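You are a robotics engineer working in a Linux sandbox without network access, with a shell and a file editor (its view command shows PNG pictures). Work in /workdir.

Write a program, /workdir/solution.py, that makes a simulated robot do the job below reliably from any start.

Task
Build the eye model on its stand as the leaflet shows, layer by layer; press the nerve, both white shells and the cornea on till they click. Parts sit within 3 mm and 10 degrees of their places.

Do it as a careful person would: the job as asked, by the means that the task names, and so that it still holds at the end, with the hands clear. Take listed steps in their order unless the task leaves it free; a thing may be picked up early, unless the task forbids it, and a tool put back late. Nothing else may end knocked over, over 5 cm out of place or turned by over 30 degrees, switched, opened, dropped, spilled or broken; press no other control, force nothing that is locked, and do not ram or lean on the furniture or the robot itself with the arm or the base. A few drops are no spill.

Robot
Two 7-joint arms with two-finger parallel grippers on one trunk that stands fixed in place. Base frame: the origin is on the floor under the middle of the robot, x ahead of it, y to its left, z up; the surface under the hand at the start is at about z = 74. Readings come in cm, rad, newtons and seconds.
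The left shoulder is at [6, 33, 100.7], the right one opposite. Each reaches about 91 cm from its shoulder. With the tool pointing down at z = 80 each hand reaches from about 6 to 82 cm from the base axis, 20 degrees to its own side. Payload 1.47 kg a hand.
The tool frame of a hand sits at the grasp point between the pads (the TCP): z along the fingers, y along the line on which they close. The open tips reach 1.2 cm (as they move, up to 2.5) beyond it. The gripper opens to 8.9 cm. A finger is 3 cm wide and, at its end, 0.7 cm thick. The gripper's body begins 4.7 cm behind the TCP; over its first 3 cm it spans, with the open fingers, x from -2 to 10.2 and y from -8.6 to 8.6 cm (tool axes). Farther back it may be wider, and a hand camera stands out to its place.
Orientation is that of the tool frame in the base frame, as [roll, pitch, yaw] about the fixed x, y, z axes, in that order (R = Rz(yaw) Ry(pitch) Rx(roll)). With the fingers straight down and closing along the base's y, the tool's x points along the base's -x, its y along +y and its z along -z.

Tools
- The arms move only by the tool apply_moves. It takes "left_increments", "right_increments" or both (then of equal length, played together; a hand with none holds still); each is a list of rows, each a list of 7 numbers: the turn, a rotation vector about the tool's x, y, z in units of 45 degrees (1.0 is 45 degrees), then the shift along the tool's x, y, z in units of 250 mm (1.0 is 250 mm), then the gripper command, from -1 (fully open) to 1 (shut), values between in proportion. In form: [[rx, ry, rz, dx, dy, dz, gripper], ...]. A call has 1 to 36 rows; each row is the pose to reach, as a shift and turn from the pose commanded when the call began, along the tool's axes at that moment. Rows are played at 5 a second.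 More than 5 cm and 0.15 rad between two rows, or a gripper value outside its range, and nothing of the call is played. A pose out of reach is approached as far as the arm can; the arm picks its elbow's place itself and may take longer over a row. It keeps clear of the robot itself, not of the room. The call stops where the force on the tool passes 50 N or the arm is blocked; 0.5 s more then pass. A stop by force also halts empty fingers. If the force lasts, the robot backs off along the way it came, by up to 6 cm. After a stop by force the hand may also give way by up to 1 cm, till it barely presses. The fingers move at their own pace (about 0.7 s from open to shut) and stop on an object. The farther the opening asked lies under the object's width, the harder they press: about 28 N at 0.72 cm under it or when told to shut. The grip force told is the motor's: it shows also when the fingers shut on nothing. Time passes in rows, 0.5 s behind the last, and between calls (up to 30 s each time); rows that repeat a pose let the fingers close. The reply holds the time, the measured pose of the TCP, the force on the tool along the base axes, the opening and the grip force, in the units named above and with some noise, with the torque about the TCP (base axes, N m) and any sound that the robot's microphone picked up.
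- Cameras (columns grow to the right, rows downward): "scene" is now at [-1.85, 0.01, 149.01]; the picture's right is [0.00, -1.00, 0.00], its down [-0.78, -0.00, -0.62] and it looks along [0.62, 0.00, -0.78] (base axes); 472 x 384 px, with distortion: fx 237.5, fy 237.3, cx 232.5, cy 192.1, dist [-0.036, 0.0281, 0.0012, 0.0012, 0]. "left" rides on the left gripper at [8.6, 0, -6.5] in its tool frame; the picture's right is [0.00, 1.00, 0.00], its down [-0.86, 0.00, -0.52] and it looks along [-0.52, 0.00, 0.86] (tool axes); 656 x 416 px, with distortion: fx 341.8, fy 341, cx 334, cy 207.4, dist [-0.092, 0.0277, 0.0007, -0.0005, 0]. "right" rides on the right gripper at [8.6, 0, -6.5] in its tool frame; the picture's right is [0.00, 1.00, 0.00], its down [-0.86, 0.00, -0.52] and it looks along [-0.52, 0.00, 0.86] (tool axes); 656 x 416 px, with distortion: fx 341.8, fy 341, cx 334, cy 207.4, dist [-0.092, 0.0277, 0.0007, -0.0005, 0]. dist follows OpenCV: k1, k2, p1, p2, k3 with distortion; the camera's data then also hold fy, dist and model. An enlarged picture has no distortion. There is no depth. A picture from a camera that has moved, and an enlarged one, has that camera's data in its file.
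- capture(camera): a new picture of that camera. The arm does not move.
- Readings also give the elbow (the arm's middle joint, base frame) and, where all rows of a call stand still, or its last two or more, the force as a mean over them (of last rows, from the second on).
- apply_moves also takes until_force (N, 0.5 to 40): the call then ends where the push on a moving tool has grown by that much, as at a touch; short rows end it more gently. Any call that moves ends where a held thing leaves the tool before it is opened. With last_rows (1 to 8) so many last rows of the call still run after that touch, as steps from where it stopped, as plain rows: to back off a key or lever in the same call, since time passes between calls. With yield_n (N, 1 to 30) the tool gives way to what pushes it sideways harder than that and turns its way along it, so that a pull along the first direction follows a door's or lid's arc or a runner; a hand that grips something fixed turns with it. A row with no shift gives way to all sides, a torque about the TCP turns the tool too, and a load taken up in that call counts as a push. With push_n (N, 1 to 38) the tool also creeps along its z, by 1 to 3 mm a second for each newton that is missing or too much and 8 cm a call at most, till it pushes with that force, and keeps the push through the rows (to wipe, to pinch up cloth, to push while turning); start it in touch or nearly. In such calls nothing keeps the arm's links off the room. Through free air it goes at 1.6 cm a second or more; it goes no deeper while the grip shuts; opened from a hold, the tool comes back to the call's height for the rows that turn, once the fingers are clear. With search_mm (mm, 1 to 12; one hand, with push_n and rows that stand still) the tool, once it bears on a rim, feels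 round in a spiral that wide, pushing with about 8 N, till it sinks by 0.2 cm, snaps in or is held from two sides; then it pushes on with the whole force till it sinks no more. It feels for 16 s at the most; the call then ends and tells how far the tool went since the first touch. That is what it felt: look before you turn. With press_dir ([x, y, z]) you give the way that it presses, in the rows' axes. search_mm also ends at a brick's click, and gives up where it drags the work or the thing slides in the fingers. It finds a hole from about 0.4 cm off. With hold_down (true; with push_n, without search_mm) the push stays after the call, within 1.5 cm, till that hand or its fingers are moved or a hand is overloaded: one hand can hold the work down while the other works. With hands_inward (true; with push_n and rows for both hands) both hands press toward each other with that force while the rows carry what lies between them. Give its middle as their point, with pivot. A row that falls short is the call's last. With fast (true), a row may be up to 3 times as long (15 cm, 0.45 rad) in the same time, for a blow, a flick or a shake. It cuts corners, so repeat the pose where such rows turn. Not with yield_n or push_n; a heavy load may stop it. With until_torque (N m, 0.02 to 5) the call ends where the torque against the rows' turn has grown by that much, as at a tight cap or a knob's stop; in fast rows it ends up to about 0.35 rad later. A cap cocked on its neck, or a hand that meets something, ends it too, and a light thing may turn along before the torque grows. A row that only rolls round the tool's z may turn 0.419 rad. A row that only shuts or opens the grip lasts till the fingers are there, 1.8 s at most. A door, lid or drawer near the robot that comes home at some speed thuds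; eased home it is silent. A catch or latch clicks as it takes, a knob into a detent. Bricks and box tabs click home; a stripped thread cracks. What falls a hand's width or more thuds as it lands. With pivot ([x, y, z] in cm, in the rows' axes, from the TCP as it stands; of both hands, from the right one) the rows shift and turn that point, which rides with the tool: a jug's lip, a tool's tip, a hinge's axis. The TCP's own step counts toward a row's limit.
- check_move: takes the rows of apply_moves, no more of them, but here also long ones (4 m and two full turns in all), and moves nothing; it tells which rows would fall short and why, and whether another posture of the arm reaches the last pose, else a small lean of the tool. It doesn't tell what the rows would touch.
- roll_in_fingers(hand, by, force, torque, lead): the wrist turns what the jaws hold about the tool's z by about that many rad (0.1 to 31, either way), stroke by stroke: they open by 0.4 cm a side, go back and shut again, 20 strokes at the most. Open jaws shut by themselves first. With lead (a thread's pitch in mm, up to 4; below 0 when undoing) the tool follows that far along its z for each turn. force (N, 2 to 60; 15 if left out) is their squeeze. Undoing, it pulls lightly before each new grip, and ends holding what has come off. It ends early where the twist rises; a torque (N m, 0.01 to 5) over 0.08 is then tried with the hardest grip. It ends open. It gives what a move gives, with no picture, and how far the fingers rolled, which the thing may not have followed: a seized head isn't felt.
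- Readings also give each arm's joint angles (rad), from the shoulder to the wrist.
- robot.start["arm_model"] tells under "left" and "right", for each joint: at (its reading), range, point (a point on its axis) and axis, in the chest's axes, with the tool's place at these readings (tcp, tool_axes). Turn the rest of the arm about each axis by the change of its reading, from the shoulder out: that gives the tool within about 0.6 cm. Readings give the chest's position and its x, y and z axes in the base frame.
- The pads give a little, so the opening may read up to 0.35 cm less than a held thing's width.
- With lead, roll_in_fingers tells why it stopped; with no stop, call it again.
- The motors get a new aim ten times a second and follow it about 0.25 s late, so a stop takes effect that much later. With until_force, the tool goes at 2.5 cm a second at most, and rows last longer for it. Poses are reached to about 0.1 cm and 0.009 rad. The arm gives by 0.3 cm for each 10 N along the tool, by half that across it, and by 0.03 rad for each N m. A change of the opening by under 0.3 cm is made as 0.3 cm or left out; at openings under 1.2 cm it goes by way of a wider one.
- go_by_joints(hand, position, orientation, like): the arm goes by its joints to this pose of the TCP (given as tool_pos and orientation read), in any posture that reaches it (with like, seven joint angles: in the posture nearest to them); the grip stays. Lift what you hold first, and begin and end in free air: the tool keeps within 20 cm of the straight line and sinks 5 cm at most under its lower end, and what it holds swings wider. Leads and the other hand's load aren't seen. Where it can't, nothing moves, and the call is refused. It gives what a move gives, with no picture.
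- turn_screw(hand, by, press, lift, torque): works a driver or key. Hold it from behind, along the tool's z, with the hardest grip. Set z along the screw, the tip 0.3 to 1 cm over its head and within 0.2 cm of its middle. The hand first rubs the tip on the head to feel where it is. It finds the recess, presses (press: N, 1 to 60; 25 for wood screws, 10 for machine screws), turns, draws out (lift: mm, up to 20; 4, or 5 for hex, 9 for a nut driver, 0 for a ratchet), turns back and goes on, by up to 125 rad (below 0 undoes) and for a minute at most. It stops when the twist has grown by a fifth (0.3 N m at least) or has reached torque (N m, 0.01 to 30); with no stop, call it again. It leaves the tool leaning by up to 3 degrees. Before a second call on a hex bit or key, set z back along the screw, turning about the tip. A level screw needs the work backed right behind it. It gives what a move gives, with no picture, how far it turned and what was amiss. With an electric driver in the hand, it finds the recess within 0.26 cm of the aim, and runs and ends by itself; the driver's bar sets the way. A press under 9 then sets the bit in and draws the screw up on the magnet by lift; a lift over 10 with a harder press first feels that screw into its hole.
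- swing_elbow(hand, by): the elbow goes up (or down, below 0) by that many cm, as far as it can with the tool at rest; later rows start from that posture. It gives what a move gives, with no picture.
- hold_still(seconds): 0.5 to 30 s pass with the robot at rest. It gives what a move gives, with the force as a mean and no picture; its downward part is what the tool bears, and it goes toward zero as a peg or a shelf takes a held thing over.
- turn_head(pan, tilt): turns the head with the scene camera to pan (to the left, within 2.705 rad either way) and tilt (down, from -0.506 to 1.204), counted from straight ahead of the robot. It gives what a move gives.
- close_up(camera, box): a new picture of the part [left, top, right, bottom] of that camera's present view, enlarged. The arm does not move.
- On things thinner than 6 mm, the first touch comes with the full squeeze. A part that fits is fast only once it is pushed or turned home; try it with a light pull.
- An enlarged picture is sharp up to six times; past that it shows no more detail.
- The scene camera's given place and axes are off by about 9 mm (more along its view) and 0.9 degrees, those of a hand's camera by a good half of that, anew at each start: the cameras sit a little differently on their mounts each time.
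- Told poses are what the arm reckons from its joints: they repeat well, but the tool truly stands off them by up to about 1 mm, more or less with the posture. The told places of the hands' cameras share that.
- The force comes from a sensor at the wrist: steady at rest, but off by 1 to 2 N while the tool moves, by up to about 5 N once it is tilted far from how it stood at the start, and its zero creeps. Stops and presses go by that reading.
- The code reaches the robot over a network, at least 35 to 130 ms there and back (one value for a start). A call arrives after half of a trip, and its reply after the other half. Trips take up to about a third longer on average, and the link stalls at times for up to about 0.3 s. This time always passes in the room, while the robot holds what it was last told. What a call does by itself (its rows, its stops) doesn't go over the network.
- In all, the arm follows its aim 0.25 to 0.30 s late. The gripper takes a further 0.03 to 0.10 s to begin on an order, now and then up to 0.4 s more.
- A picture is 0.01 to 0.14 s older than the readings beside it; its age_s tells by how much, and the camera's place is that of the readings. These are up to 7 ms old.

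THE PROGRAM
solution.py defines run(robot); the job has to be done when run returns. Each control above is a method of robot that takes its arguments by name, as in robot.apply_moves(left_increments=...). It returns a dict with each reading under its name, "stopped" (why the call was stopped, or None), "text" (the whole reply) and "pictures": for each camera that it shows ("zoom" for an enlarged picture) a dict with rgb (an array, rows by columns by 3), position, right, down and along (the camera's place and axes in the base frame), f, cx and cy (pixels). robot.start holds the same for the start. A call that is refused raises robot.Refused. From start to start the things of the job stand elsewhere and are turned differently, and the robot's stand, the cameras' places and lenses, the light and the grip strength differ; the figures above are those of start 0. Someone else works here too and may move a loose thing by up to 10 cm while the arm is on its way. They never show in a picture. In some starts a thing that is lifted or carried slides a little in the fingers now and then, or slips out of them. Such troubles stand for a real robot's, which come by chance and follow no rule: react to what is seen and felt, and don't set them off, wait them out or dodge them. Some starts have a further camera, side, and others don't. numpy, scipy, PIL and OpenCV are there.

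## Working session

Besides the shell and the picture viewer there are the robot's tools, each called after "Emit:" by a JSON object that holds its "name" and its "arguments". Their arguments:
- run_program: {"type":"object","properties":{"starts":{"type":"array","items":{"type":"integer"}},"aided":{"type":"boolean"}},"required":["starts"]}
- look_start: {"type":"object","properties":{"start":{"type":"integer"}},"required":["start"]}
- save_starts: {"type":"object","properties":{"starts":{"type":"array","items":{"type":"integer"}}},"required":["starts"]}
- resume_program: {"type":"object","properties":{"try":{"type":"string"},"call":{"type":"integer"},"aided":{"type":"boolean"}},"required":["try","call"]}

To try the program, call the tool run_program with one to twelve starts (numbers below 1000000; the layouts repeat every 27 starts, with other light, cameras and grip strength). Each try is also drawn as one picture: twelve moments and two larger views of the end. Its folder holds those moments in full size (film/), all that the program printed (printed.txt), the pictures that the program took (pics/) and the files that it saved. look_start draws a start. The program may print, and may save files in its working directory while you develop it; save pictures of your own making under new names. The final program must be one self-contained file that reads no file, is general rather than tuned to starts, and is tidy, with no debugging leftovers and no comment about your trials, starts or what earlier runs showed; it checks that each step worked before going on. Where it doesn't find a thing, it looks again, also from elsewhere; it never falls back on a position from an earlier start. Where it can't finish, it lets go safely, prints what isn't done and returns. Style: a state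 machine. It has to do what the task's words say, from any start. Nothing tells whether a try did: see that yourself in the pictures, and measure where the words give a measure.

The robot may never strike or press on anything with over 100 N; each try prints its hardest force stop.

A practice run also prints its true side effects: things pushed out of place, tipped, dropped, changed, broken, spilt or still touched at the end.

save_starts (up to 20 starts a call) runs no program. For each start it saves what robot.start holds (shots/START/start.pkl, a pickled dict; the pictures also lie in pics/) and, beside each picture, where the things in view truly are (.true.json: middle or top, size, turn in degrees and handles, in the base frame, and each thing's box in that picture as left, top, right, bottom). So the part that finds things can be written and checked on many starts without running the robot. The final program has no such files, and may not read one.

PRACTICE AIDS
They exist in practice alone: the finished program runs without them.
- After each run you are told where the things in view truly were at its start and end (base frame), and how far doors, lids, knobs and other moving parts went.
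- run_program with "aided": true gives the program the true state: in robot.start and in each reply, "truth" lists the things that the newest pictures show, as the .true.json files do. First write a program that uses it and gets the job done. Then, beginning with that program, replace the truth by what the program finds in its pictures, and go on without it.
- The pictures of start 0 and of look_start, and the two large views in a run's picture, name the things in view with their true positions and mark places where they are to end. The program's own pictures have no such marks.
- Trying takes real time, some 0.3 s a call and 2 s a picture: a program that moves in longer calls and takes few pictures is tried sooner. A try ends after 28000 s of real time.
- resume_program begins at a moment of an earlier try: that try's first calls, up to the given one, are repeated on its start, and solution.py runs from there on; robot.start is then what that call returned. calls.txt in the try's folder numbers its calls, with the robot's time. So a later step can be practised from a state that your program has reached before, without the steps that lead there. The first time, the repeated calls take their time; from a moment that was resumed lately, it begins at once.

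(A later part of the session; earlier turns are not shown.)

```bash
cd /workdir && cat src/20_shapes.py && cat src/36_scene.py
```

```text
# ---------------------------------------------------------------- shapes of the kit

ARC, SOFT = "arc", "soft"


class Shape:
    """A body of revolution. Its section is a run of (radius, height) corners, along the bottom
    outward, then up and back in. ARC joins two corners by a sphere about the axis; a corner
    after SOFT shows no edge."""

    CELL = 0.02

    def __init__(self, *section):
        self.rims, self.cones, self.spheres, outline = [], [], [], []
        arc = soft = False
        for item in section:
            if item in (ARC, SOFT):
                arc, soft = arc or item == ARC, soft or item == SOFT
                continue
            r, z = item
            if outline:
                r0, z0 = outline[-1]
                if arc:
                    middle = (r * r + z * z - r0 * r0 - z0 * z0) / (2 * (z - z0))
                    radius = np.hypot(r, z - middle)
                    if z > z0:
                        self.spheres.append((radius, middle, z0, z))
                    steps = np.linspace(np.arctan2(z0 - middle, r0), np.arctan2(z - middle, r), 16)
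                    outline += [(radius * np.cos(a), middle + radius * np.sin(a)) for a in steps[1:-1]]
                elif z > z0:
                    self.cones.append((r0, z0, r, z))
            if r > 0 and not soft:
                self.rims.append((r, z))
            outline.append((r, z))
            arc = soft = False
        self._measure([np.array(outline)])

    def _measure(self, outlines):
        """Finds the sizes, and the signed distance from the surface (negative inside) over radius and height."""
        corners = np.vstack(outlines)
        self.radius, self.height = corners.max(0)
        widest = corners[corners[:, 0] > self.radius - 0.03, 1]
        self.waist = (widest.min() + widest.max()) / 2
        self.outline = corners - (0, self.height / 2)
        self.reach = float(np.hypot(*self.outline.T).max())
        self.spacing = 0.1 + self.radius / 50
        size = int((self.reach + 0.5) / self.CELL)
        mask = np.zeros((2 * size + 1, 2 * size + 1), np.uint8)
        for outline, side in itertools.product(outlines, (1, -1)):
            polygon = (outline - (0, self.height / 2)) * (side, 1) / self.CELL + size
            cv2.fillPoly(mask, [np.round(polygon * 16).astype(np.int32)], 1, shift=4)
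        outside = cv2.distanceTransform(1 - mask, cv2.DIST_L2, 5)
        self.depth = (outside - cv2.distanceTransform(mask, cv2.DIST_L2, 5))[:, size:] * self.CELL

    def distance(self, r, z):
        """Signed distance of points given by radius and by height over the middle."""
        size = self.depth.shape[1] - 1
        edge = size * self.CELL
        r_in, z_in = np.minimum(r, edge), np.clip(z, -edge, edge)
        near = self.depth[(z_in / self.CELL + size + 0.5).astype(int), (r_in / self.CELL + 0.5).astype(int)]
        return np.where((r > edge) | (np.abs(z) > edge), np.maximum(near, np.hypot(r, z) - self.reach), near)

    def edges(self, eye, spacing):
        """Points and tangents of the rims and outlines, in own axes, for an eye at (x, 0, z)."""
        points, tangents, low = [], [], vec(0, 0, self.height / 2)
        eye = eye + low

        def circle(centre, radius, u, v):
            a = np.linspace(0, 2 * np.pi, max(8, int(2 * np.pi * radius / spacing)), endpoint=False)[:, None]
            return centre + radius * (np.cos(a) * u + np.sin(a) * v), np.cos(a) * v - np.sin(a) * u

        for r, z in self.rims:
            p, t = circle(UP * z, r, X, Y)
            points.append(p)
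            tangents.append(t)
        for radius, middle, z0, z1 in self.spheres:
            sight = eye - UP * middle
            sine = min(radius / norm(sight), 0.99)
            p, t = circle(UP * middle + unit(sight) * radius * sine, radius * np.sqrt(1 - sine ** 2),
                          Y, np.cross(unit(sight), Y))
            keep = (p[:, 2] > z0) & (p[:, 2] < z1)
            points.append(p[keep])
            tangents.append(t[keep])
        for r0, z0, r1, z1 in self.cones:
            cosine = (r0 + (r1 - r0) * (eye[2] - z0) / (z1 - z0)) / max(eye[0], 1e-6)
            count = int(np.hypot(r1 - r0, z1 - z0) / spacing)
            if abs(cosine) < 1 and count:
                for side in (-1, 1):
                    out = vec(cosine, side * np.sqrt(1 - cosine ** 2), 0)
                    a, b = out * r0 + UP * z0, out * r1 + UP * z1
                    points.append(a + (b - a) * (np.arange(count)[:, None] + 0.5) / count)
                    tangents.append(np.tile(unit(b - a), (count, 1)))
        return np.vstack(points) - low, np.vstack(tangents)


class Stack(Shape):
    """Shapes on one axis, each given by its name and the height of its bottom. Glass hides, but shows no edges."""

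    def __init__(self, layers):
        shown = [(SHAPES[name], z) for name, z in layers if name not in GLASS]
        self.rims = [(r, z0 + z) for shape, z in shown for r, z0 in shape.rims]
        self.cones = [(r0, z0 + z, r1, z1 + z) for shape, z in shown for r0, z0, r1, z1 in shape.cones]
        self.spheres = [(r, middle + z, z0 + z, z1 + z) for shape, z in shown for r, middle, z0, z1 in shape.spheres]
        self._measure([SHAPES[name].outline + (0, SHAPES[name].height / 2 + z) for name, z in layers])


SHAPES = {
    "stand": Shape((0, 0), (5.55, 0), (5.55, 0.97), SOFT, (5.3, 1.2), SOFT, (1.31, 1.2), (1.3, 2.4), (0.63, 2.4),
                   SOFT, (0.53, 2.27), SOFT, (0.53, 1.2), (0, 1.2)),
    "nerve": Shape((0, 0), (0.41, 0), SOFT, (0.5, 0.09), (0.5, 1.1), (0.775, 1.09), SOFT, (0.79, 1.12), SOFT, (0.79, 3.95),
                   (0.74, 4.01), SOFT, (0.4, 4.03),
                   SOFT, (0.4, 4.53), (0.33, 4.61), (0, 4.61)),
    "back shell": Shape((0, 0), (0.42, 0), (0.95, 0), (0.95, 0.61), ARC, (2.95, 3.4), (2.655, 3.4), ARC, SOFT, (1.1, 1.05),
                        (0, 1.05)),
    "choroid": Shape((0, 0), (1.11, 0), ARC, SOFT, (2.595, 2.35), (2.6, 2.665), (2.378, 2.715), SOFT, (2.37, 2.35),
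                     ARC, SOFT, (1.1, 0.3), (0, 0.3)),
    "retina": Shape((0, 0), (1.03, 0), ARC, SOFT, (2.295, 2.05), (2.295, 2.665), (2.056, 2.725), SOFT, (2.06, 2.05),
                    ARC, SOFT, (1.0, 0.3), (0, 0.3)),
    "vitreous": Shape((0, 0), SOFT, (0.9, 0), ARC, (1.7, 2.75), SOFT, (1.1, 2.75), ARC, (0, 2.5)),
    "lens": Shape((0, 0), ARC, (1.055, 0.26), (1.055, 0.66), ARC, (0, 0.93)),
    "ring": Shape((1.1, 0), (1.73, 0), (1.73, 0.9), (1.49, 0.9), (1.46, 0.65), (1.1, 0.65)),
    "iris": Shape((0.51, 0), (1.378, 0), (1.378, 0.4), (0.51, 0.4)),
    "front shell": Shape((2.655, 0), (2.955, 0), ARC, (1.345, 2.63), (1.35, 2.3), ARC, SOFT, (2.655, 0)),
    "cornea": Shape((0, 0), (1.28, 0), SOFT, (1.31, 0.3), (1.457, 0.3), (1.457, 0.7), ARC, (0, 1.36)),
}
GLASS = {"vitreous": 0.4, "cornea": -0.17}  # how far over its middle the middle of its outline lies
REVERSIBLE = ("lens", "iris")  # their edges are the same either way up


class Body:
    """A shape somewhere: the middle of its height and the direction of its top."""

    def __init__(self, name, centre, axis=UP):
        self.name, self.shape = name, SHAPES[name]
        self.centre, self.axis = np.array(centre, float), unit(np.array(axis, float))
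        self.support = self.merit = 0.0

    def placed(self, frame):
        return Body(self.name, frame @ self.centre, frame.axes @ self.axis)

    def at_height(self, z):
        """The point of the axis that lies z over the body's bottom."""
        return self.centre + self.axis * (z - self.shape.height / 2)

    def tilt(self):
        return angle(self.axis, UP)

    def lowest(self):
        r, z = self.shape.outline.T
        return self.centre[2] + float(np.min(z * self.axis[2] - r * np.hypot(*self.axis[:2])))

    def surface(self):
        """Some points all over the body."""
        r, z = self.shape.outline.T
        spins = np.exp(2j * np.pi * np.arange(12) / 12)[:, None] * r
        return self.centre + np.dstack([spins.real, spins.imag, z + 0 * spins.real]).reshape(-1, 3) @ frame_on(self.axis).T

    def distance(self, points):
        offset = points - self.centre
        z = offset @ self.axis
        return self.shape.distance(np.sqrt(np.maximum((offset ** 2).sum(-1) - z * z, 0)), z)

    def hides(self, points, eye, margin=0.0):
        """Which of the points the body covers for that eye."""
        rays = unit(eye - points)
        nearest = ((self.centre - points) * rays).sum(1, keepdims=True)
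        steps = nearest + np.arange(-self.shape.reach, self.shape.reach, 0.1)
        gap = self.distance(points[:, None] + steps[..., None] * rays[:, None])
        return ((gap < margin - 0.03) & (steps > 0.05)).any(1)

    def edges(self, eye, spacing):
        """Points and tangents of the edges that the eye sees, and which of them outline tinted glass.
        Edges that lie behind each other count once. The cornea's inner ones are lost in reflections."""
        axes = frame_on(self.axis, eye - self.centre)
        points, tangents = self.shape.edges((eye - self.centre) @ axes, spacing)
        points, tangents = self.centre + points @ axes.T, tangents @ axes.T
        across = unit(np.cross(tangents, points - eye))
        outward = np.sign(((points - self.centre) * across).sum(1, keepdims=True))
        outline = ((across * outward) @ (points - eye).T).max(1) < 0.02
        seen = np.abs((tangents * unit(points - eye)).sum(1)) < 0.9
        seen &= outline if self.name == "cornea" else ~self.hides(points, eye)
        cells = unit(points - eye) @ frame_on(unit(self.centre - eye))[:, :2] * norm(self.centre - eye) / (0.6 * spacing)
        seen = np.flatnonzero(seen)
        seen = seen[np.unique(np.round(cells[seen]) @ (1, 1j), return_index=True)[1]]
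        return points[seen], (tangents * outward)[seen], (outline & (self.name in GLASS))[seen]


# ---------------------------------------------------------------- what is where

class Part:
    """How a part is handled. Its bottom ends at seat over the table, centred on the guide. The pads pinch it
    at height pinch and reach past that by one of the bites. It may be let go as high as drop over its seat.
    It is pressed down at height press_at, with the fingers press_opening apart. Let go on the table,
    it rights itself from tilts of up to safe_tilt."""

    def __init__(self, name, guide, seat, pinch, bites, drop, press_at, press_opening, safe_tilt, clicks=False):
        self.name, self.guide, self.seat, self.pinch, self.bites, self.drop = name, guide, seat, pinch, bites, drop
        self.press_at, self.press_opening, self.safe_tilt, self.clicks = press_at, press_opening, safe_tilt, clicks
        self.shape = SHAPES[name]
        self.width, self.thin = 2 * self.shape.radius, self.shape.height < 0.5


PARTS = (
    Part("nerve", "stand", 1.36, 3.2, (0.75, 0.55, 0.4), 0.0, 4.61, 0.0, 0, clicks=True),
    Part("back shell", "nerve", 5.38, 3.35, (1.0, 0.6), 0.0, 1.33, 0.0, 102, clicks=True),
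    Part("choroid", "back shell", 6.44, 2.5, (0.35,), 0.6, 2.7, 4.3, 106),
    Part("retina", "back shell", 6.74, 2.45, (0.35,), 0.6, 2.7, 3.7, 106),
    Part("vitreous", "back shell", 7.01, 1.85, (0.25,), 1.1, 2.75, 2.2, 112),
    Part("lens", "back shell", 9.51, 0.5, (0.25,), 0.3, 0.93, 0.0, 72),
    Part("ring", "lens", 9.8, 0.6, (0.4, 0.25), 0.2, 0.9, 2.5, 72),
    Part("iris", "ring", 10.5, 0.25, (0.2,), 0.4, 0.4, 0.0, 78),
    Part("front shell", "back shell", 8.78, 0.3, (0.15,), 0.1, 2.63, 2.0, 62, clicks=True),
    Part("cornea", "front shell", 11.09, 0.55, (0.2,), 0.1, 1.36, 0.0, 72, clicks=True),
)
NERVE = PARTS[0]
SHAPES.update({f"model {count}": Stack([("stand", 0)] + [(part.name, part.seat) for part in PARTS[:count]])
               for count in range(len(PARTS) + 1)})
RELAY_COST = 25.0  # the cost of putting a part down to take it anew; it grows each time that is done
# Parts of a clear colour are looked for first, so that the white and the glassy ones aren't mistaken for them.
PLAINEST_FIRST = ("nerve", "choroid", "retina", "iris", "ring", "front shell", "back shell", "vitreous", "lens", "cornea")


class Scene:
    """The table, the boards, the stand with what is built on it, the loose parts, and the height of all else."""

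    def __init__(self):
        self.table, self.foot, self.done, self.relay_cost = 74.0, None, 0, RELAY_COST
        self.boards, self.loose, self.doubts = [], {}, []
        self.heights = np.zeros(MAP.shape[:2])
        self.bare = self.in_front = np.zeros(MAP.shape[:2], bool)

    def on_stand(self, name, height=0.0):
        return Body(name, self.foot + UP * (height + SHAPES[name].height / 2))

    def seat(self, part):
        return self.on_stand(part.name, part.seat)

    def guide(self, part):
        return next(body for body in self.built() if body.name == part.guide)

    def model(self):
        return self.on_stand(f"model {self.done}")

    def built(self):
        return [] if self.foot is None else [self.on_stand("stand"), *map(self.seat, PARTS[:self.done])]

    def others(self, name=None):
        return [body for body in (*self.built(), *self.loose.values()) if body.name != name]

    def is_on_model(self, body):
        return norm(level(body.centre - self.foot)) < 2.5

    def room(self, points, without=None):
        """How far the nearest of the points is from anything but the part named."""
        height = self.heights[map_index(points)]
        over = points[:, 2] - self.table - height
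        room = np.where(height > 0, over / 2, over).min()
        for pose, fixtures in self.boards:
            local = pose.inverse() @ points[points[:, 2] < self.table + 5]
            if len(local):
                out = np.abs(local[:, :2]) - BOARD[:2]
                room = min(room, np.maximum(out.max(1), local[:, 2]).min())
                for x, y, outer, inner, top in fixtures:
                    r = np.hypot(local[:, 0] - x, local[:, 1] - y)
                    room = min(room, np.maximum(np.maximum(r - outer, inner - r) - 0.2, local[:, 2] - top).min())
        for body in ([] if self.foot is None else [self.model()]) + list(self.loose.values()):
            near = points[((points - body.centre) ** 2).sum(1) < (body.shape.reach + 3) ** 2]
            if len(near) and body.name != without:
                room = min(room, body.distance(near).min())
        return float(min(room, 3.0))

    def chart(self, views):
        """Maps the bare table and the height of what is neither table nor kit."""
        bare, points = bare_map(views, self.table), map_points(self.table)
        gaps = [(np.abs((pose.inverse() @ points)[..., :2]) - BOARD[:2]).max(2) for pose, _ in self.boards]
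        from_kit = np.min(gaps + [distances(body.centre) - body.shape.reach for body in self.others()], 0)
        tall, low = heights_of_the_rest(bare, from_kit)
        self.heights, self.in_front = np.maximum(tall, low), tall < 3
        self.bare = bare & (from_kit > 0) & (np.abs(MAP[..., 1]) < 40)

    def shun(self, body, leeway):
        """Marks all places as taken to which the body may have been moved."""
        near = distances(body.centre) < body.shape.radius + leeway
        self.heights, self.bare = np.maximum(self.heights, near * body.shape.height), self.bare & ~near

    def find_model(self, views):
        """Looks for the stand all over the table; tells whether it was found."""
        name, best = f"model {self.done}", 0.45
        for place in candidates("stand", views, self.table):
            found = search(Body(name, level(place) + UP * (self.table + SHAPES[name].height / 2)), views, 2.0, 0)
            log('model', found.centre, found.support)  #dev
            if found.support > best and abs(found.lowest() - self.table) < 2.5:
                best, self.foot = found.support, found.at_height(0)
            if best > 0.6:
                break
        return best > 0.45

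    def track_model(self, views, others=()):
        """Brings the model's place up to date; tells whether it is still about there."""
        found = search(self.model(), views, 1.0, 0, others)
        log('track', found.centre - self.model().centre, found.support)  #dev
        if found.support > 0.4:
            self.foot = found.at_height(0)
        return found.support > 0.4

    def credit(self, body, views):
        """How much speaks for a fitted part, from 0 to 1: its edges, how fully it is seen, its colour,
        its being upright, and its not reaching into the table or the model."""
        shown, shares = [0.0], []
        for view in views:
            shown.append(share_seen(body, view, [] if self.is_on_model(body) else [self.model()]))
            if shown[-1] > 0.55:
                points = facing_grid(view, body.centre, 0.7 * body.shape.radius, 0.1)[0]
                shares.append(likeness(body.name, cv2.blur(hues(view, points), (3, 3))).mean())
        looks = body.support * min(max(shown) / 0.8, 1) * min(2 * np.mean(shares or [0]), 1)
        off_model = (self.model().distance(body.surface()) > -0.45).mean() ** 3
        return looks * (1 - body.tilt() / 600) * np.clip(1.8 + body.lowest() - self.table, 0, 1) * off_model

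    def may_be_printed(self, body, views):
        """Whether the body's middle is seen only against something tall, as the pictures on the leaflet are."""
        rays = [body.centre - view.eye for view in views if view.shows(body.centre)]
        return not any(self.in_front[map_index(body.centre + ray * (self.table - body.centre[2]) / ray[2])] for ray in rays)

    def find_parts(self, views, names):
        """Looks for the parts all over the table. A far place counts for less, as does one that has proved wrong.
        The boards' thicker pegs look like the lens."""
        pegs = [Body("lens", pose @ vec(x, y, 0)) for pose, fixtures in self.boards
                for x, y, radius, _, _ in fixtures if 0.7 < radius < 1.2]
        likely = self.in_front * np.clip(1.7 - distances(self.foot) / 50, 0.4, 1)
        for name in sorted(names, key=PLAINEST_FIRST.index):
            places = candidates(name, views, self.table, likely)
            if self.done < len(PARTS) and name == PARTS[self.done].name:
                places.append(self.seat(PARTS[self.done]).centre)
            best = 0.25
            for place in places:
                body = search(Body(name, place), views, 1.2 + SHAPES[name].radius / 2.2, 180)
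                if name == "vitreous" and body.lowest() < self.table - 0.7:
                    body = max(body, turned(body, -UP, views), key=lambda one: self.credit(one, views))
                away = norm(level(body.centre - self.foot))
                taken = away > 1 and any(
                    norm(level(other.centre - body.centre)) < 0.8 * max(other.shape.radius, body.shape.radius)
                    for other in self.others("stand") if other.name != name)
                doubts = sum(doubt.name == name and norm(doubt.centre - body.centre) < 1.5 for doubt in self.doubts + pegs)
                doubts += 2 * (away > 1 and self.may_be_printed(body, views))
                worth = self.credit(body, views) * 0.7 ** doubts * min(1.2 - away / 150, 1)
                if worth > best and not taken:
                    best, self.loose[name] = worth, body
                if best > 0.7:
                    break
            log('found', name, best, name in self.loose and error(self.loose[name]))  #dev
```

```bash
cd /workdir && cat src/40_hand.py && cat flow.sh irisflow.sh build.sh && ls exp && ls runs | tail -15
```

```text
# ---------------------------------------------------------------- the hands

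FINGERS_DOWN = np.diag([-1.0, 1.0, -1.0])
TIDY_POSTURE = [0.1, -0.3, 0.0, 2.2, 0.0, 1.2, -2.6]


def tool_axes(yaw, lean=0.0):
    """Fingers down with the camera towards the robot, turned by yaw; a lean lowers the camera."""
    return turn(UP, yaw) @ FINGERS_DOWN @ turn(Y, -lean)


class Slipped(Exception):
    """What a hand held has left its fingers."""


class Stuck(Exception):
    """An arm has met something, or finds no way on from where it is."""


class Link:
    """The robot's controls. It keeps the newest readings, and whether a click was heard."""

    def __init__(self, robot):
        self.robot, self.readings, self.clicked = robot, robot.start, False

    def call(self, control, **arguments):
        reply = getattr(self.robot, control)(**arguments)
        self.clicked |= any(word in str(reply.get("heard")) for word in ("snap", "click"))
        if "left_tool_pos" in reply:
            self.readings = reply
        return reply


class Hand:
    """One arm. Poses are those of the fingers, as the hand's camera reports them. What it holds is in its own frame."""

    def __init__(self, link, side):
        self.link, self.side, self.sign = link, side, 1 if side == "left" else -1
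        self.start = link.robot.start
        self.shoulder = vec(*self.start["chest position"]) + self.start["arm_model"][side]["point"][0]
        self.camera, self.offset, self.asked, self.held, self.stopped = Camera(), Pose(), WIDEST, None, None

    def _read(self, name):
        return self.link.readings[f"{self.side}_{name}"]

    @property
    def told(self):
        return Pose(self._read("tool_pos"), Rotation.from_euler("xyz", self._read("orientation")).as_matrix())

    @property
    def pose(self):
        return self.told @ self.offset

    @property
    def opening(self):
        return self._read("opening")

    @property
    def force(self):
        return vec(*self._read("ft_force"))

    @property
    def joints(self):
        return self._read("joint angles")

    def _view(self, picture, held=None):
        view = View(picture, self.camera, self.opening, held)
        self.offset = self.told.inverse() @ view.tool
        return view

    def look(self):
        return self._view(self.link.call("capture", camera=self.side)["pictures"][self.side], self.held)

    def outlook(self, pose):
        """The camera's field of view in that pose."""
        view = View(self.start["pictures"][self.side], self.camera, self.opening)
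        view.tool = pose
        return view

    def zoom(self, body, margin):
        """An enlarged picture of the body and of what lies round it."""
        wide = self.outlook(self.pose)
        across = frame_on(unit(body.centre - wide.eye))[:, :2].T * (body.shape.reach + margin)
        middle = wide.project(body.centre)
        half = max(np.linalg.norm(wide.project(body.centre + np.vstack([across, -across])) - middle, axis=1).max(), 20)
        middle = np.clip(middle, 0, wide.size)
        box = np.concatenate([np.maximum(middle - half, 0), np.minimum(middle + half, wide.size)])
        return self._view(self.link.call("close_up", camera=self.side, box=box.tolist())["pictures"]["zoom"])

    def winding(self, pose):
        """How far the wrist is rolled from its stop (0 to 360 degrees), and the tool's lean as a rotation vector."""
        lean = swing(-UP, pose.axes[:, 2])
        yaw = heading(-lean.T @ pose.axes[:, 0])
        return self.sign * (yaw - self._bearing(pose.at, lean)) % 360, rotvec(lean)

    def spare_reach(self, pose):
        """How much farther the wrist could go from the shoulder."""
        along = pose.axes[:, 2]
        arm = pose.at - 24.68 * along - self.shoulder
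        return 64.87 - np.hypot(arm @ along, norm(np.cross(arm, along)) - 7.6)

    def wrist_bend(self, pose):
        """How far the tool is bent down from the line of the forearm, as a sine. Near 0 the wrist flips over."""
        arm = pose.at - 24.68 * pose.axes[:, 2] - self.shoulder
        out = unit(level(arm))
        arm -= 7.6 * square_to(out, pose.axes[:, 2])
        length = np.clip(norm(arm), 6, 65)
        pitch = np.arccos((length ** 2 + 314) / (70.2 * length)) - np.arctan2(arm[2], arm @ out) + 0.22
        return -pose.axes[:, 2] @ (out * np.sin(pitch) + UP * np.cos(pitch))

    def _bearing(self, at, lean):
        return heading(at + 25 * lean[:, 2] - self.shoulder)

    def path(self, goals, step, degrees):
        """Poses through the goals. The wrist rolls the way round that stays off its stop."""
        at, (wound, lean) = self.pose.at, self.winding(self.pose)
        wound += 360 * round((180 + np.degrees(self.joints[6]) - wound) / 360)
        poses = []
        for goal in goals:
            goal_wound, goal_lean = self.winding(goal)
            if abs(goal_wound - wound) > 335:
                goal_wound -= np.copysign(360, goal_wound - wound)
            start_yaw = self._bearing(at, rotation(lean)) + self.sign * wound
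            goal_yaw = self._bearing(goal.at, rotation(goal_lean)) + self.sign * goal_wound
            swept = abs(goal_yaw - start_yaw) + np.degrees(norm(goal_lean - lean))
            count = int(max(norm(goal.at - at) / step, swept / degrees)) + 1
            for k in np.arange(1, count + 1) / count:
                axes = rotation(lean + k * (goal_lean - lean)) @ tool_axes(start_yaw + k * (goal_yaw - start_yaw))
                poses.append(Pose(at + k * (goal.at - at), axes))
            at, wound, lean = goal.at, goal_wound, goal_lean
        return poses

    def _rows(self, poses, openings=None):
        rows, turned, from_here = [], np.zeros(3), self.pose.inverse()
        for pose, opening in zip(poses, openings or [self.asked] * len(poses)):
            step = from_here @ pose
            short = rotvec(step.axes)
            turned = min((short, short - 2 * np.pi * unit(short)), key=lambda way: norm(way - turned))
            grip = float(np.clip(1 - 2 * opening / WIDEST, -1, 1))
            rows.append([*(turned / (np.pi / 4)).tolist(), *(step.at / 25).tolist(), grip])
        return {self.side + "_increments": rows}

    def _move(self, control, **arguments):
        self.stopped = self.link.call(control, **arguments)["stopped"]
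        if self.held and ("left the tool" in str(self.stopped) or self.opening < 2 * self.held.shape.radius - 0.65):
            raise Slipped
        return not self.stopped

    def _play(self, poses, openings=None, **options):
        return self._move("apply_moves", **self._rows(poses, openings), **options)

    def reaches(self, *goals):
        reply = self.link.call("check_move", **self._rows(self.path(goals, 30, 40)))
        return not any("fall short" in key for key in reply)

    def is_at(self, goal):
        return norm(self.pose.at - goal.at) < 0.4 and norm(rotvec(self.pose.axes.T @ goal.axes)) < 0.04

    def go(self, *goals, step=4.0, **options):
        """Moves through the goals; tells whether the last one was reached."""
        poses = self.path(goals, step, 8.0)
        while poses:
            if not self._play(poses[:22], **options):
                return False
            poses = poses[22:]
            if poses and norm(poses[0].at - self.pose.at) > step + 0.6:
                return False
        return self.is_at(goals[-1])

    def withdraw(self, goal):
        """Leaves a place where the hand may have been pressing, so that one move may not be enough."""
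        return any(self.go(goal, step=1.5) for _ in range(3))

    def go_by_joints(self, goal):
        try:
            return self._move("go_by_joints", hand=self.side, position=goal.at.tolist(), like=TIDY_POSTURE,
                              orientation=Rotation.from_matrix(goal.axes).as_euler("xyz").tolist())
        except self.link.robot.Refused:
            return self.go(goal)

    def set_fingers(self, opening):
        """Opens or shuts the fingers gently."""
        self.asked = float(np.clip(opening, 0, WIDEST))
        count = int(np.clip(abs(self.asked - self.opening) / 0.32, 1, 8))
        openings = np.linspace(self.opening, self.asked, count + 1)[1:].tolist() + [self.asked]
        self._play([self.pose] * len(openings), openings)

    def bear_down(self, force, rest, depth):
        """Pushes down harder and harder, up to that force, a click or that depth, then eases off again.
        Rest is the force read in free air. The hand gives way to what pushes it sideways."""
        give, inward, was_clicked = 0.03, unit(level(self.shoulder - self.pose.at)), self.link.clicked
        floor, self.stopped = self.pose.at[2] - depth, None
        for aim in (force, 1.0):
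            for _ in range(14):
                felt, height = self.force - rest, self.pose.at[2]
                missing = aim - felt[2]
                over = height < floor or self.link.clicked != was_clicked or self.stopped
                if (missing < 0.8 or over) if aim == force else missing > -1.5:
                    break
                down = give * min(missing, max((52 - felt[2]) / 5, 2))
                step = 0.015 * level(felt) + down * (0.25 * inward - UP)
                self._play([self.pose.shifted(step * k) for k in (1 / 3, 2 / 3, 1)])
                gained = (self.force - rest - felt)[2]
                if abs(gained) > 1.5:
                    give = np.clip((down + self.pose.at[2] - height) / gained, 0.025, min(0.085, 1.7 * give))
                log(' bear', self.force - rest, self.pose.at, give * 100, self.link.clicked, self.stopped)  #dev

    def meets_a_hold(self, rest):
        """Lifts what is held a little; tells whether it pulls back, and then lowers the hand again."""
        for _ in range(8):
            self._play([self.pose.shifted(UP * 0.1)] * 2)
            log(' pull', self.force - rest, self.pose.at)  #dev
            if (rest - self.force)[2] > 3.5:
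                self.bear_down(0.9, rest, 0.3)
                return True
        return False

    def feel_for_hole(self):
        """Feels round with a light push till what the hand holds sinks in."""
        self._play([self.pose] * 4, push_n=10, search_mm=4, press_dir=(-UP @ self.pose.axes).tolist())


#!/bin/bash
for d in runs/$1_start*; do echo -n "${d#runs/}: "; grep -E ' > |DROPPED|SLIPPED' $d/dev.txt | awk '{if($3==">")printf "%s ",substr($4,1,3); else if($3=="DROPPED") printf "[%s] ",$4; else printf "!"}' | sed 's/cho ins pic car ali low ver acc/./g; s/cho ins pic car ali low pre ver acc/P/g; s/cho ins pic car rel/R/g; s/rec sur rev/S/g'; echo; done
#!/bin/bash
for d in runs/$1_start*; do echo -n "== $d"; awk '/INVERT/{printf "\nI: "} /RIGHT/{printf "| R(t%s) ", $NF} /RESULT/{printf "=> %s", $NF} / shut /{printf "s%s ", $6} /SLIPPED/{printf "SLIP "} /STUCK/{printf "STUCK "} /put down/{printf "put(z%s d%s) ", $11, $13} / > survey/{printf "sv "} / inspect iris/{printf "i(%s,t%s) ", $7, $NF} /Traceback/{printf "TB "}' $d/dev.txt | tr -d ']' | cut -c1-420; echo; done
#!/bin/bash
# build.sh [extra files]: concatenates the sources (or the given list) into solution.py
cd /workdir; cat "$@" > solution.py; python -m py_compile solution.py && wc -l solution.py
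backtouch.py
base0.py
collect1.py
corner.py
devrun.py
drops.py
flips.py
irisend.py
irisflip.py
logger.py
phys1.py
resume.py
037_start1023
038_start1018
039_start1023
040_start2000
040_start2001
040_start2002
040_start2003
040_start2004
040_start2005
040_start2006
040_start2007
040_start2008
040_start2009
040_start2010
040_start2011
```

```bash
cd /workdir && cat sheet_span.py; ls runs/040_start2000; head -c 1500 runs/040_start2000/calls.txt; echo; cat runs/040_start2000/printed.txt | head; cat exp/devrun.py exp/logger.py
```

```text
import sys, glob, os
from PIL import Image, ImageDraw
def pics_by_call(run):
    calls = [l.split() for l in open(f"runs/{run}/calls.txt")]
    takes = [int(c[0]) for c in calls if c[-1] in ("capture", "close_up")]
    fs = [f for f in sorted(glob.glob(f"runs/{run}/pics/*.png"), key=lambda f: int(os.path.basename(f).split('_')[0])) if not os.path.basename(f).startswith("000")]
    return list(zip(takes, fs))
W=H=128; N=11; rows=[]
for a in sys.argv[2:]:
    run,lo,hi=a.split(':'); ps=[(run,c,f) for c,f in pics_by_call(run) if int(lo)<=c<=int(hi)]
    rows+=[ps[i:i+N] for i in range(0,len(ps),N)]
sheet=Image.new("RGB",(N*W,len(rows)*H))
for r,ps in enumerate(rows):
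    for k,(run,c,f) in enumerate(ps):
        im=Image.open(f).convert("RGB"); w,h=im.size
        if 'zoom' in f: im=im.crop(((w-h)//2,0,(w+h)//2,h)).resize((W,H),Image.LANCZOS)
        else: im.thumbnail((W,H))
        d=ImageDraw.Draw(im); d.rectangle((0,0,55,11),fill=0); d.text((1,0),f"{run[9:]} {c}",fill=(255,255,0)); sheet.paste(im,(k*W,r*H))
sheet.save(sys.argv[1]); print(sheet.size)
calls.txt
film
film.png
pics
printed.txt
solution.py
1 6.8 s go_by_joints
2 8.5 s go_by_joints
3 8.6 s check_move
4 10.1 s apply_moves
5 10.2 s capture
6 10.3 s check_move
7 11.9 s apply_moves
8 12.0 s capture
9 12.1 s check_move
10 15.5 s apply_moves
11 16.1 s check_move
12 17.5 s apply_moves
13 17.6 s capture
14 17.7 s check_move
15 19.3 s apply_moves
16 19.4 s capture
17 19.4 s check_move
18 22.9 s apply_moves
19 25.0 s check_move
20 27.7 s apply_moves
21 27.8 s close_up
22 27.9 s check_move
23 30.9 s apply_moves
24 31.0 s close_up
25 31.3 s capture
26 31.5 s check_move
27 35.0 s apply_moves
28 37.1 s go_by_joints
29 37.2 s check_move
30 40.9 s apply_moves
31 41.0 s close_up
32 41.1 s check_move
33 44.1 s apply_moves
34 44.1 s close_up
35 44.4 s capture
36 63.4 s check_move
37 68.0 s apply_moves
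38 70.2 s go_by_joints
39 70.3 s check_move
40 72.3 s apply_moves
41 72.4 s close_up
42 72.5 s check_move
43 74.7 s apply_moves
44 74.8 s close_up
45 76.1 s check_move
46 76.2 s check_move
47 78.8 s apply_moves
48 78.9 s close_up
49 80.3 s apply_moves
50 81.9 s apply_moves
51 84.3 s apply_moves
52 85.3 s apply_moves
53 85.4 s close_up
54 86.6 s check_move
55 86.7 s check_move
56 90.9 s apply_moves
57 93.1 s apply_moves
58 94.5 s apply_moves
59 95.7 s apply_moves
60 97.4 s check_move
61 99.0 s apply_moves
62 99.1 s close_up
63 99.2 s check_move
64 101.4 s apply_moves
65 101.5 s close_up
66 103.3 s check_move
67 103.4 s check_move
68 106.2 s apply_moves
69 106.3 s close_up
70 107.7 s apply_moves
71 109.3 s apply_moves
72 111.5 s apply_
The eye model is built.


ROBOT=None
def log(*a):
    def f(x):
        if isinstance(x,(float,np.floating)): return '%.2f'%x
        if isinstance(x,(list,np.ndarray)): return '['+' '.join('%.2f'%v for v in x)+']'
        return str(x)
    line='%.0f #%d '%(ROBOT.read['time'],ROBOT.n)+' '.join(map(f,a))
    open('dev.txt','a').write(line+'\n')
def error(body):
    t=ROBOT.truth.get(body.name)
    return 'at [%.1f %.1f %.1f] t%.0f '%(*body.centre,body.tilt())+('err [%.2f %.2f %.2f] tilt %s'%(*(body.centre-t['centre']),t['tilt']) if t else '')
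def run(robot):
    global ROBOT
    ROBOT=robot=Logger(robot)
    robot.job=Job(robot)
    try: robot.job.run()
    except Exception:
        import traceback; print(traceback.format_exc()[-700:]); log(traceback.format_exc())
import pickle, time
np.set_printoptions(suppress=True, linewidth=200, precision=2)
class Logger:
    """dev only: records calls and pictures"""
    def __init__(s, robot):
        s.r=robot; s.start=robot.start; s.Refused=robot.Refused; s.tag=''; s.f=open('log.pkl','wb'); s.n=0; s.read={k:v for k,v in robot.start.items() if k not in('pictures','text')}
        pickle.dump(dict(call='start',reply=robot.start),s.f); s.truth={}; s.note(robot.start)
    def note(s,r):
        for t in r.get('truth') or []: s.truth[NAMES.get(t['name'],t['name'])]=t
    def state(s):
        j=s.job; S=j.scene; b=lambda b:b and (b.name,b.centre,b.axis)
        return dict(foot=S.foot,done=S.done,table=S.table,loose=[b(x) for x in S.loose.values()],boards=[(p.at,p.axes,f) for p,f in S.boards],side=j.hand.side,
            **{h.side:((h.camera.mount.at,h.camera.mount.axes),h.camera.white,b(h.held),(h.offset.at,h.offset.axes)) for h in j.hands})
    def __getattr__(s,name):
        def call(**kw):
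            r=getattr(s.r,name)(**kw); s.n+=1; s.note(r)
            if 'left_tool_pos' in r: s.read={k:v for k,v in r.items() if k not in('pictures','text')}
            pickle.dump(dict(state=s.state(),call=name,n=s.n,kw=kw,reply=dict(r),tag=s.tag,read=s.read),s.f); s.f.flush()
            return r
        return call
NAMES={'model stand':'stand','choroid cup':'choroid','retina cup':'retina','vitreous body':'vitreous','model lens':'lens','ciliary ring':'ring','iris disc':'iris','optic nerve':'nerve','back sclera shell':'back shell','front sclera shell':'front shell','cornea':'cornea'}
```

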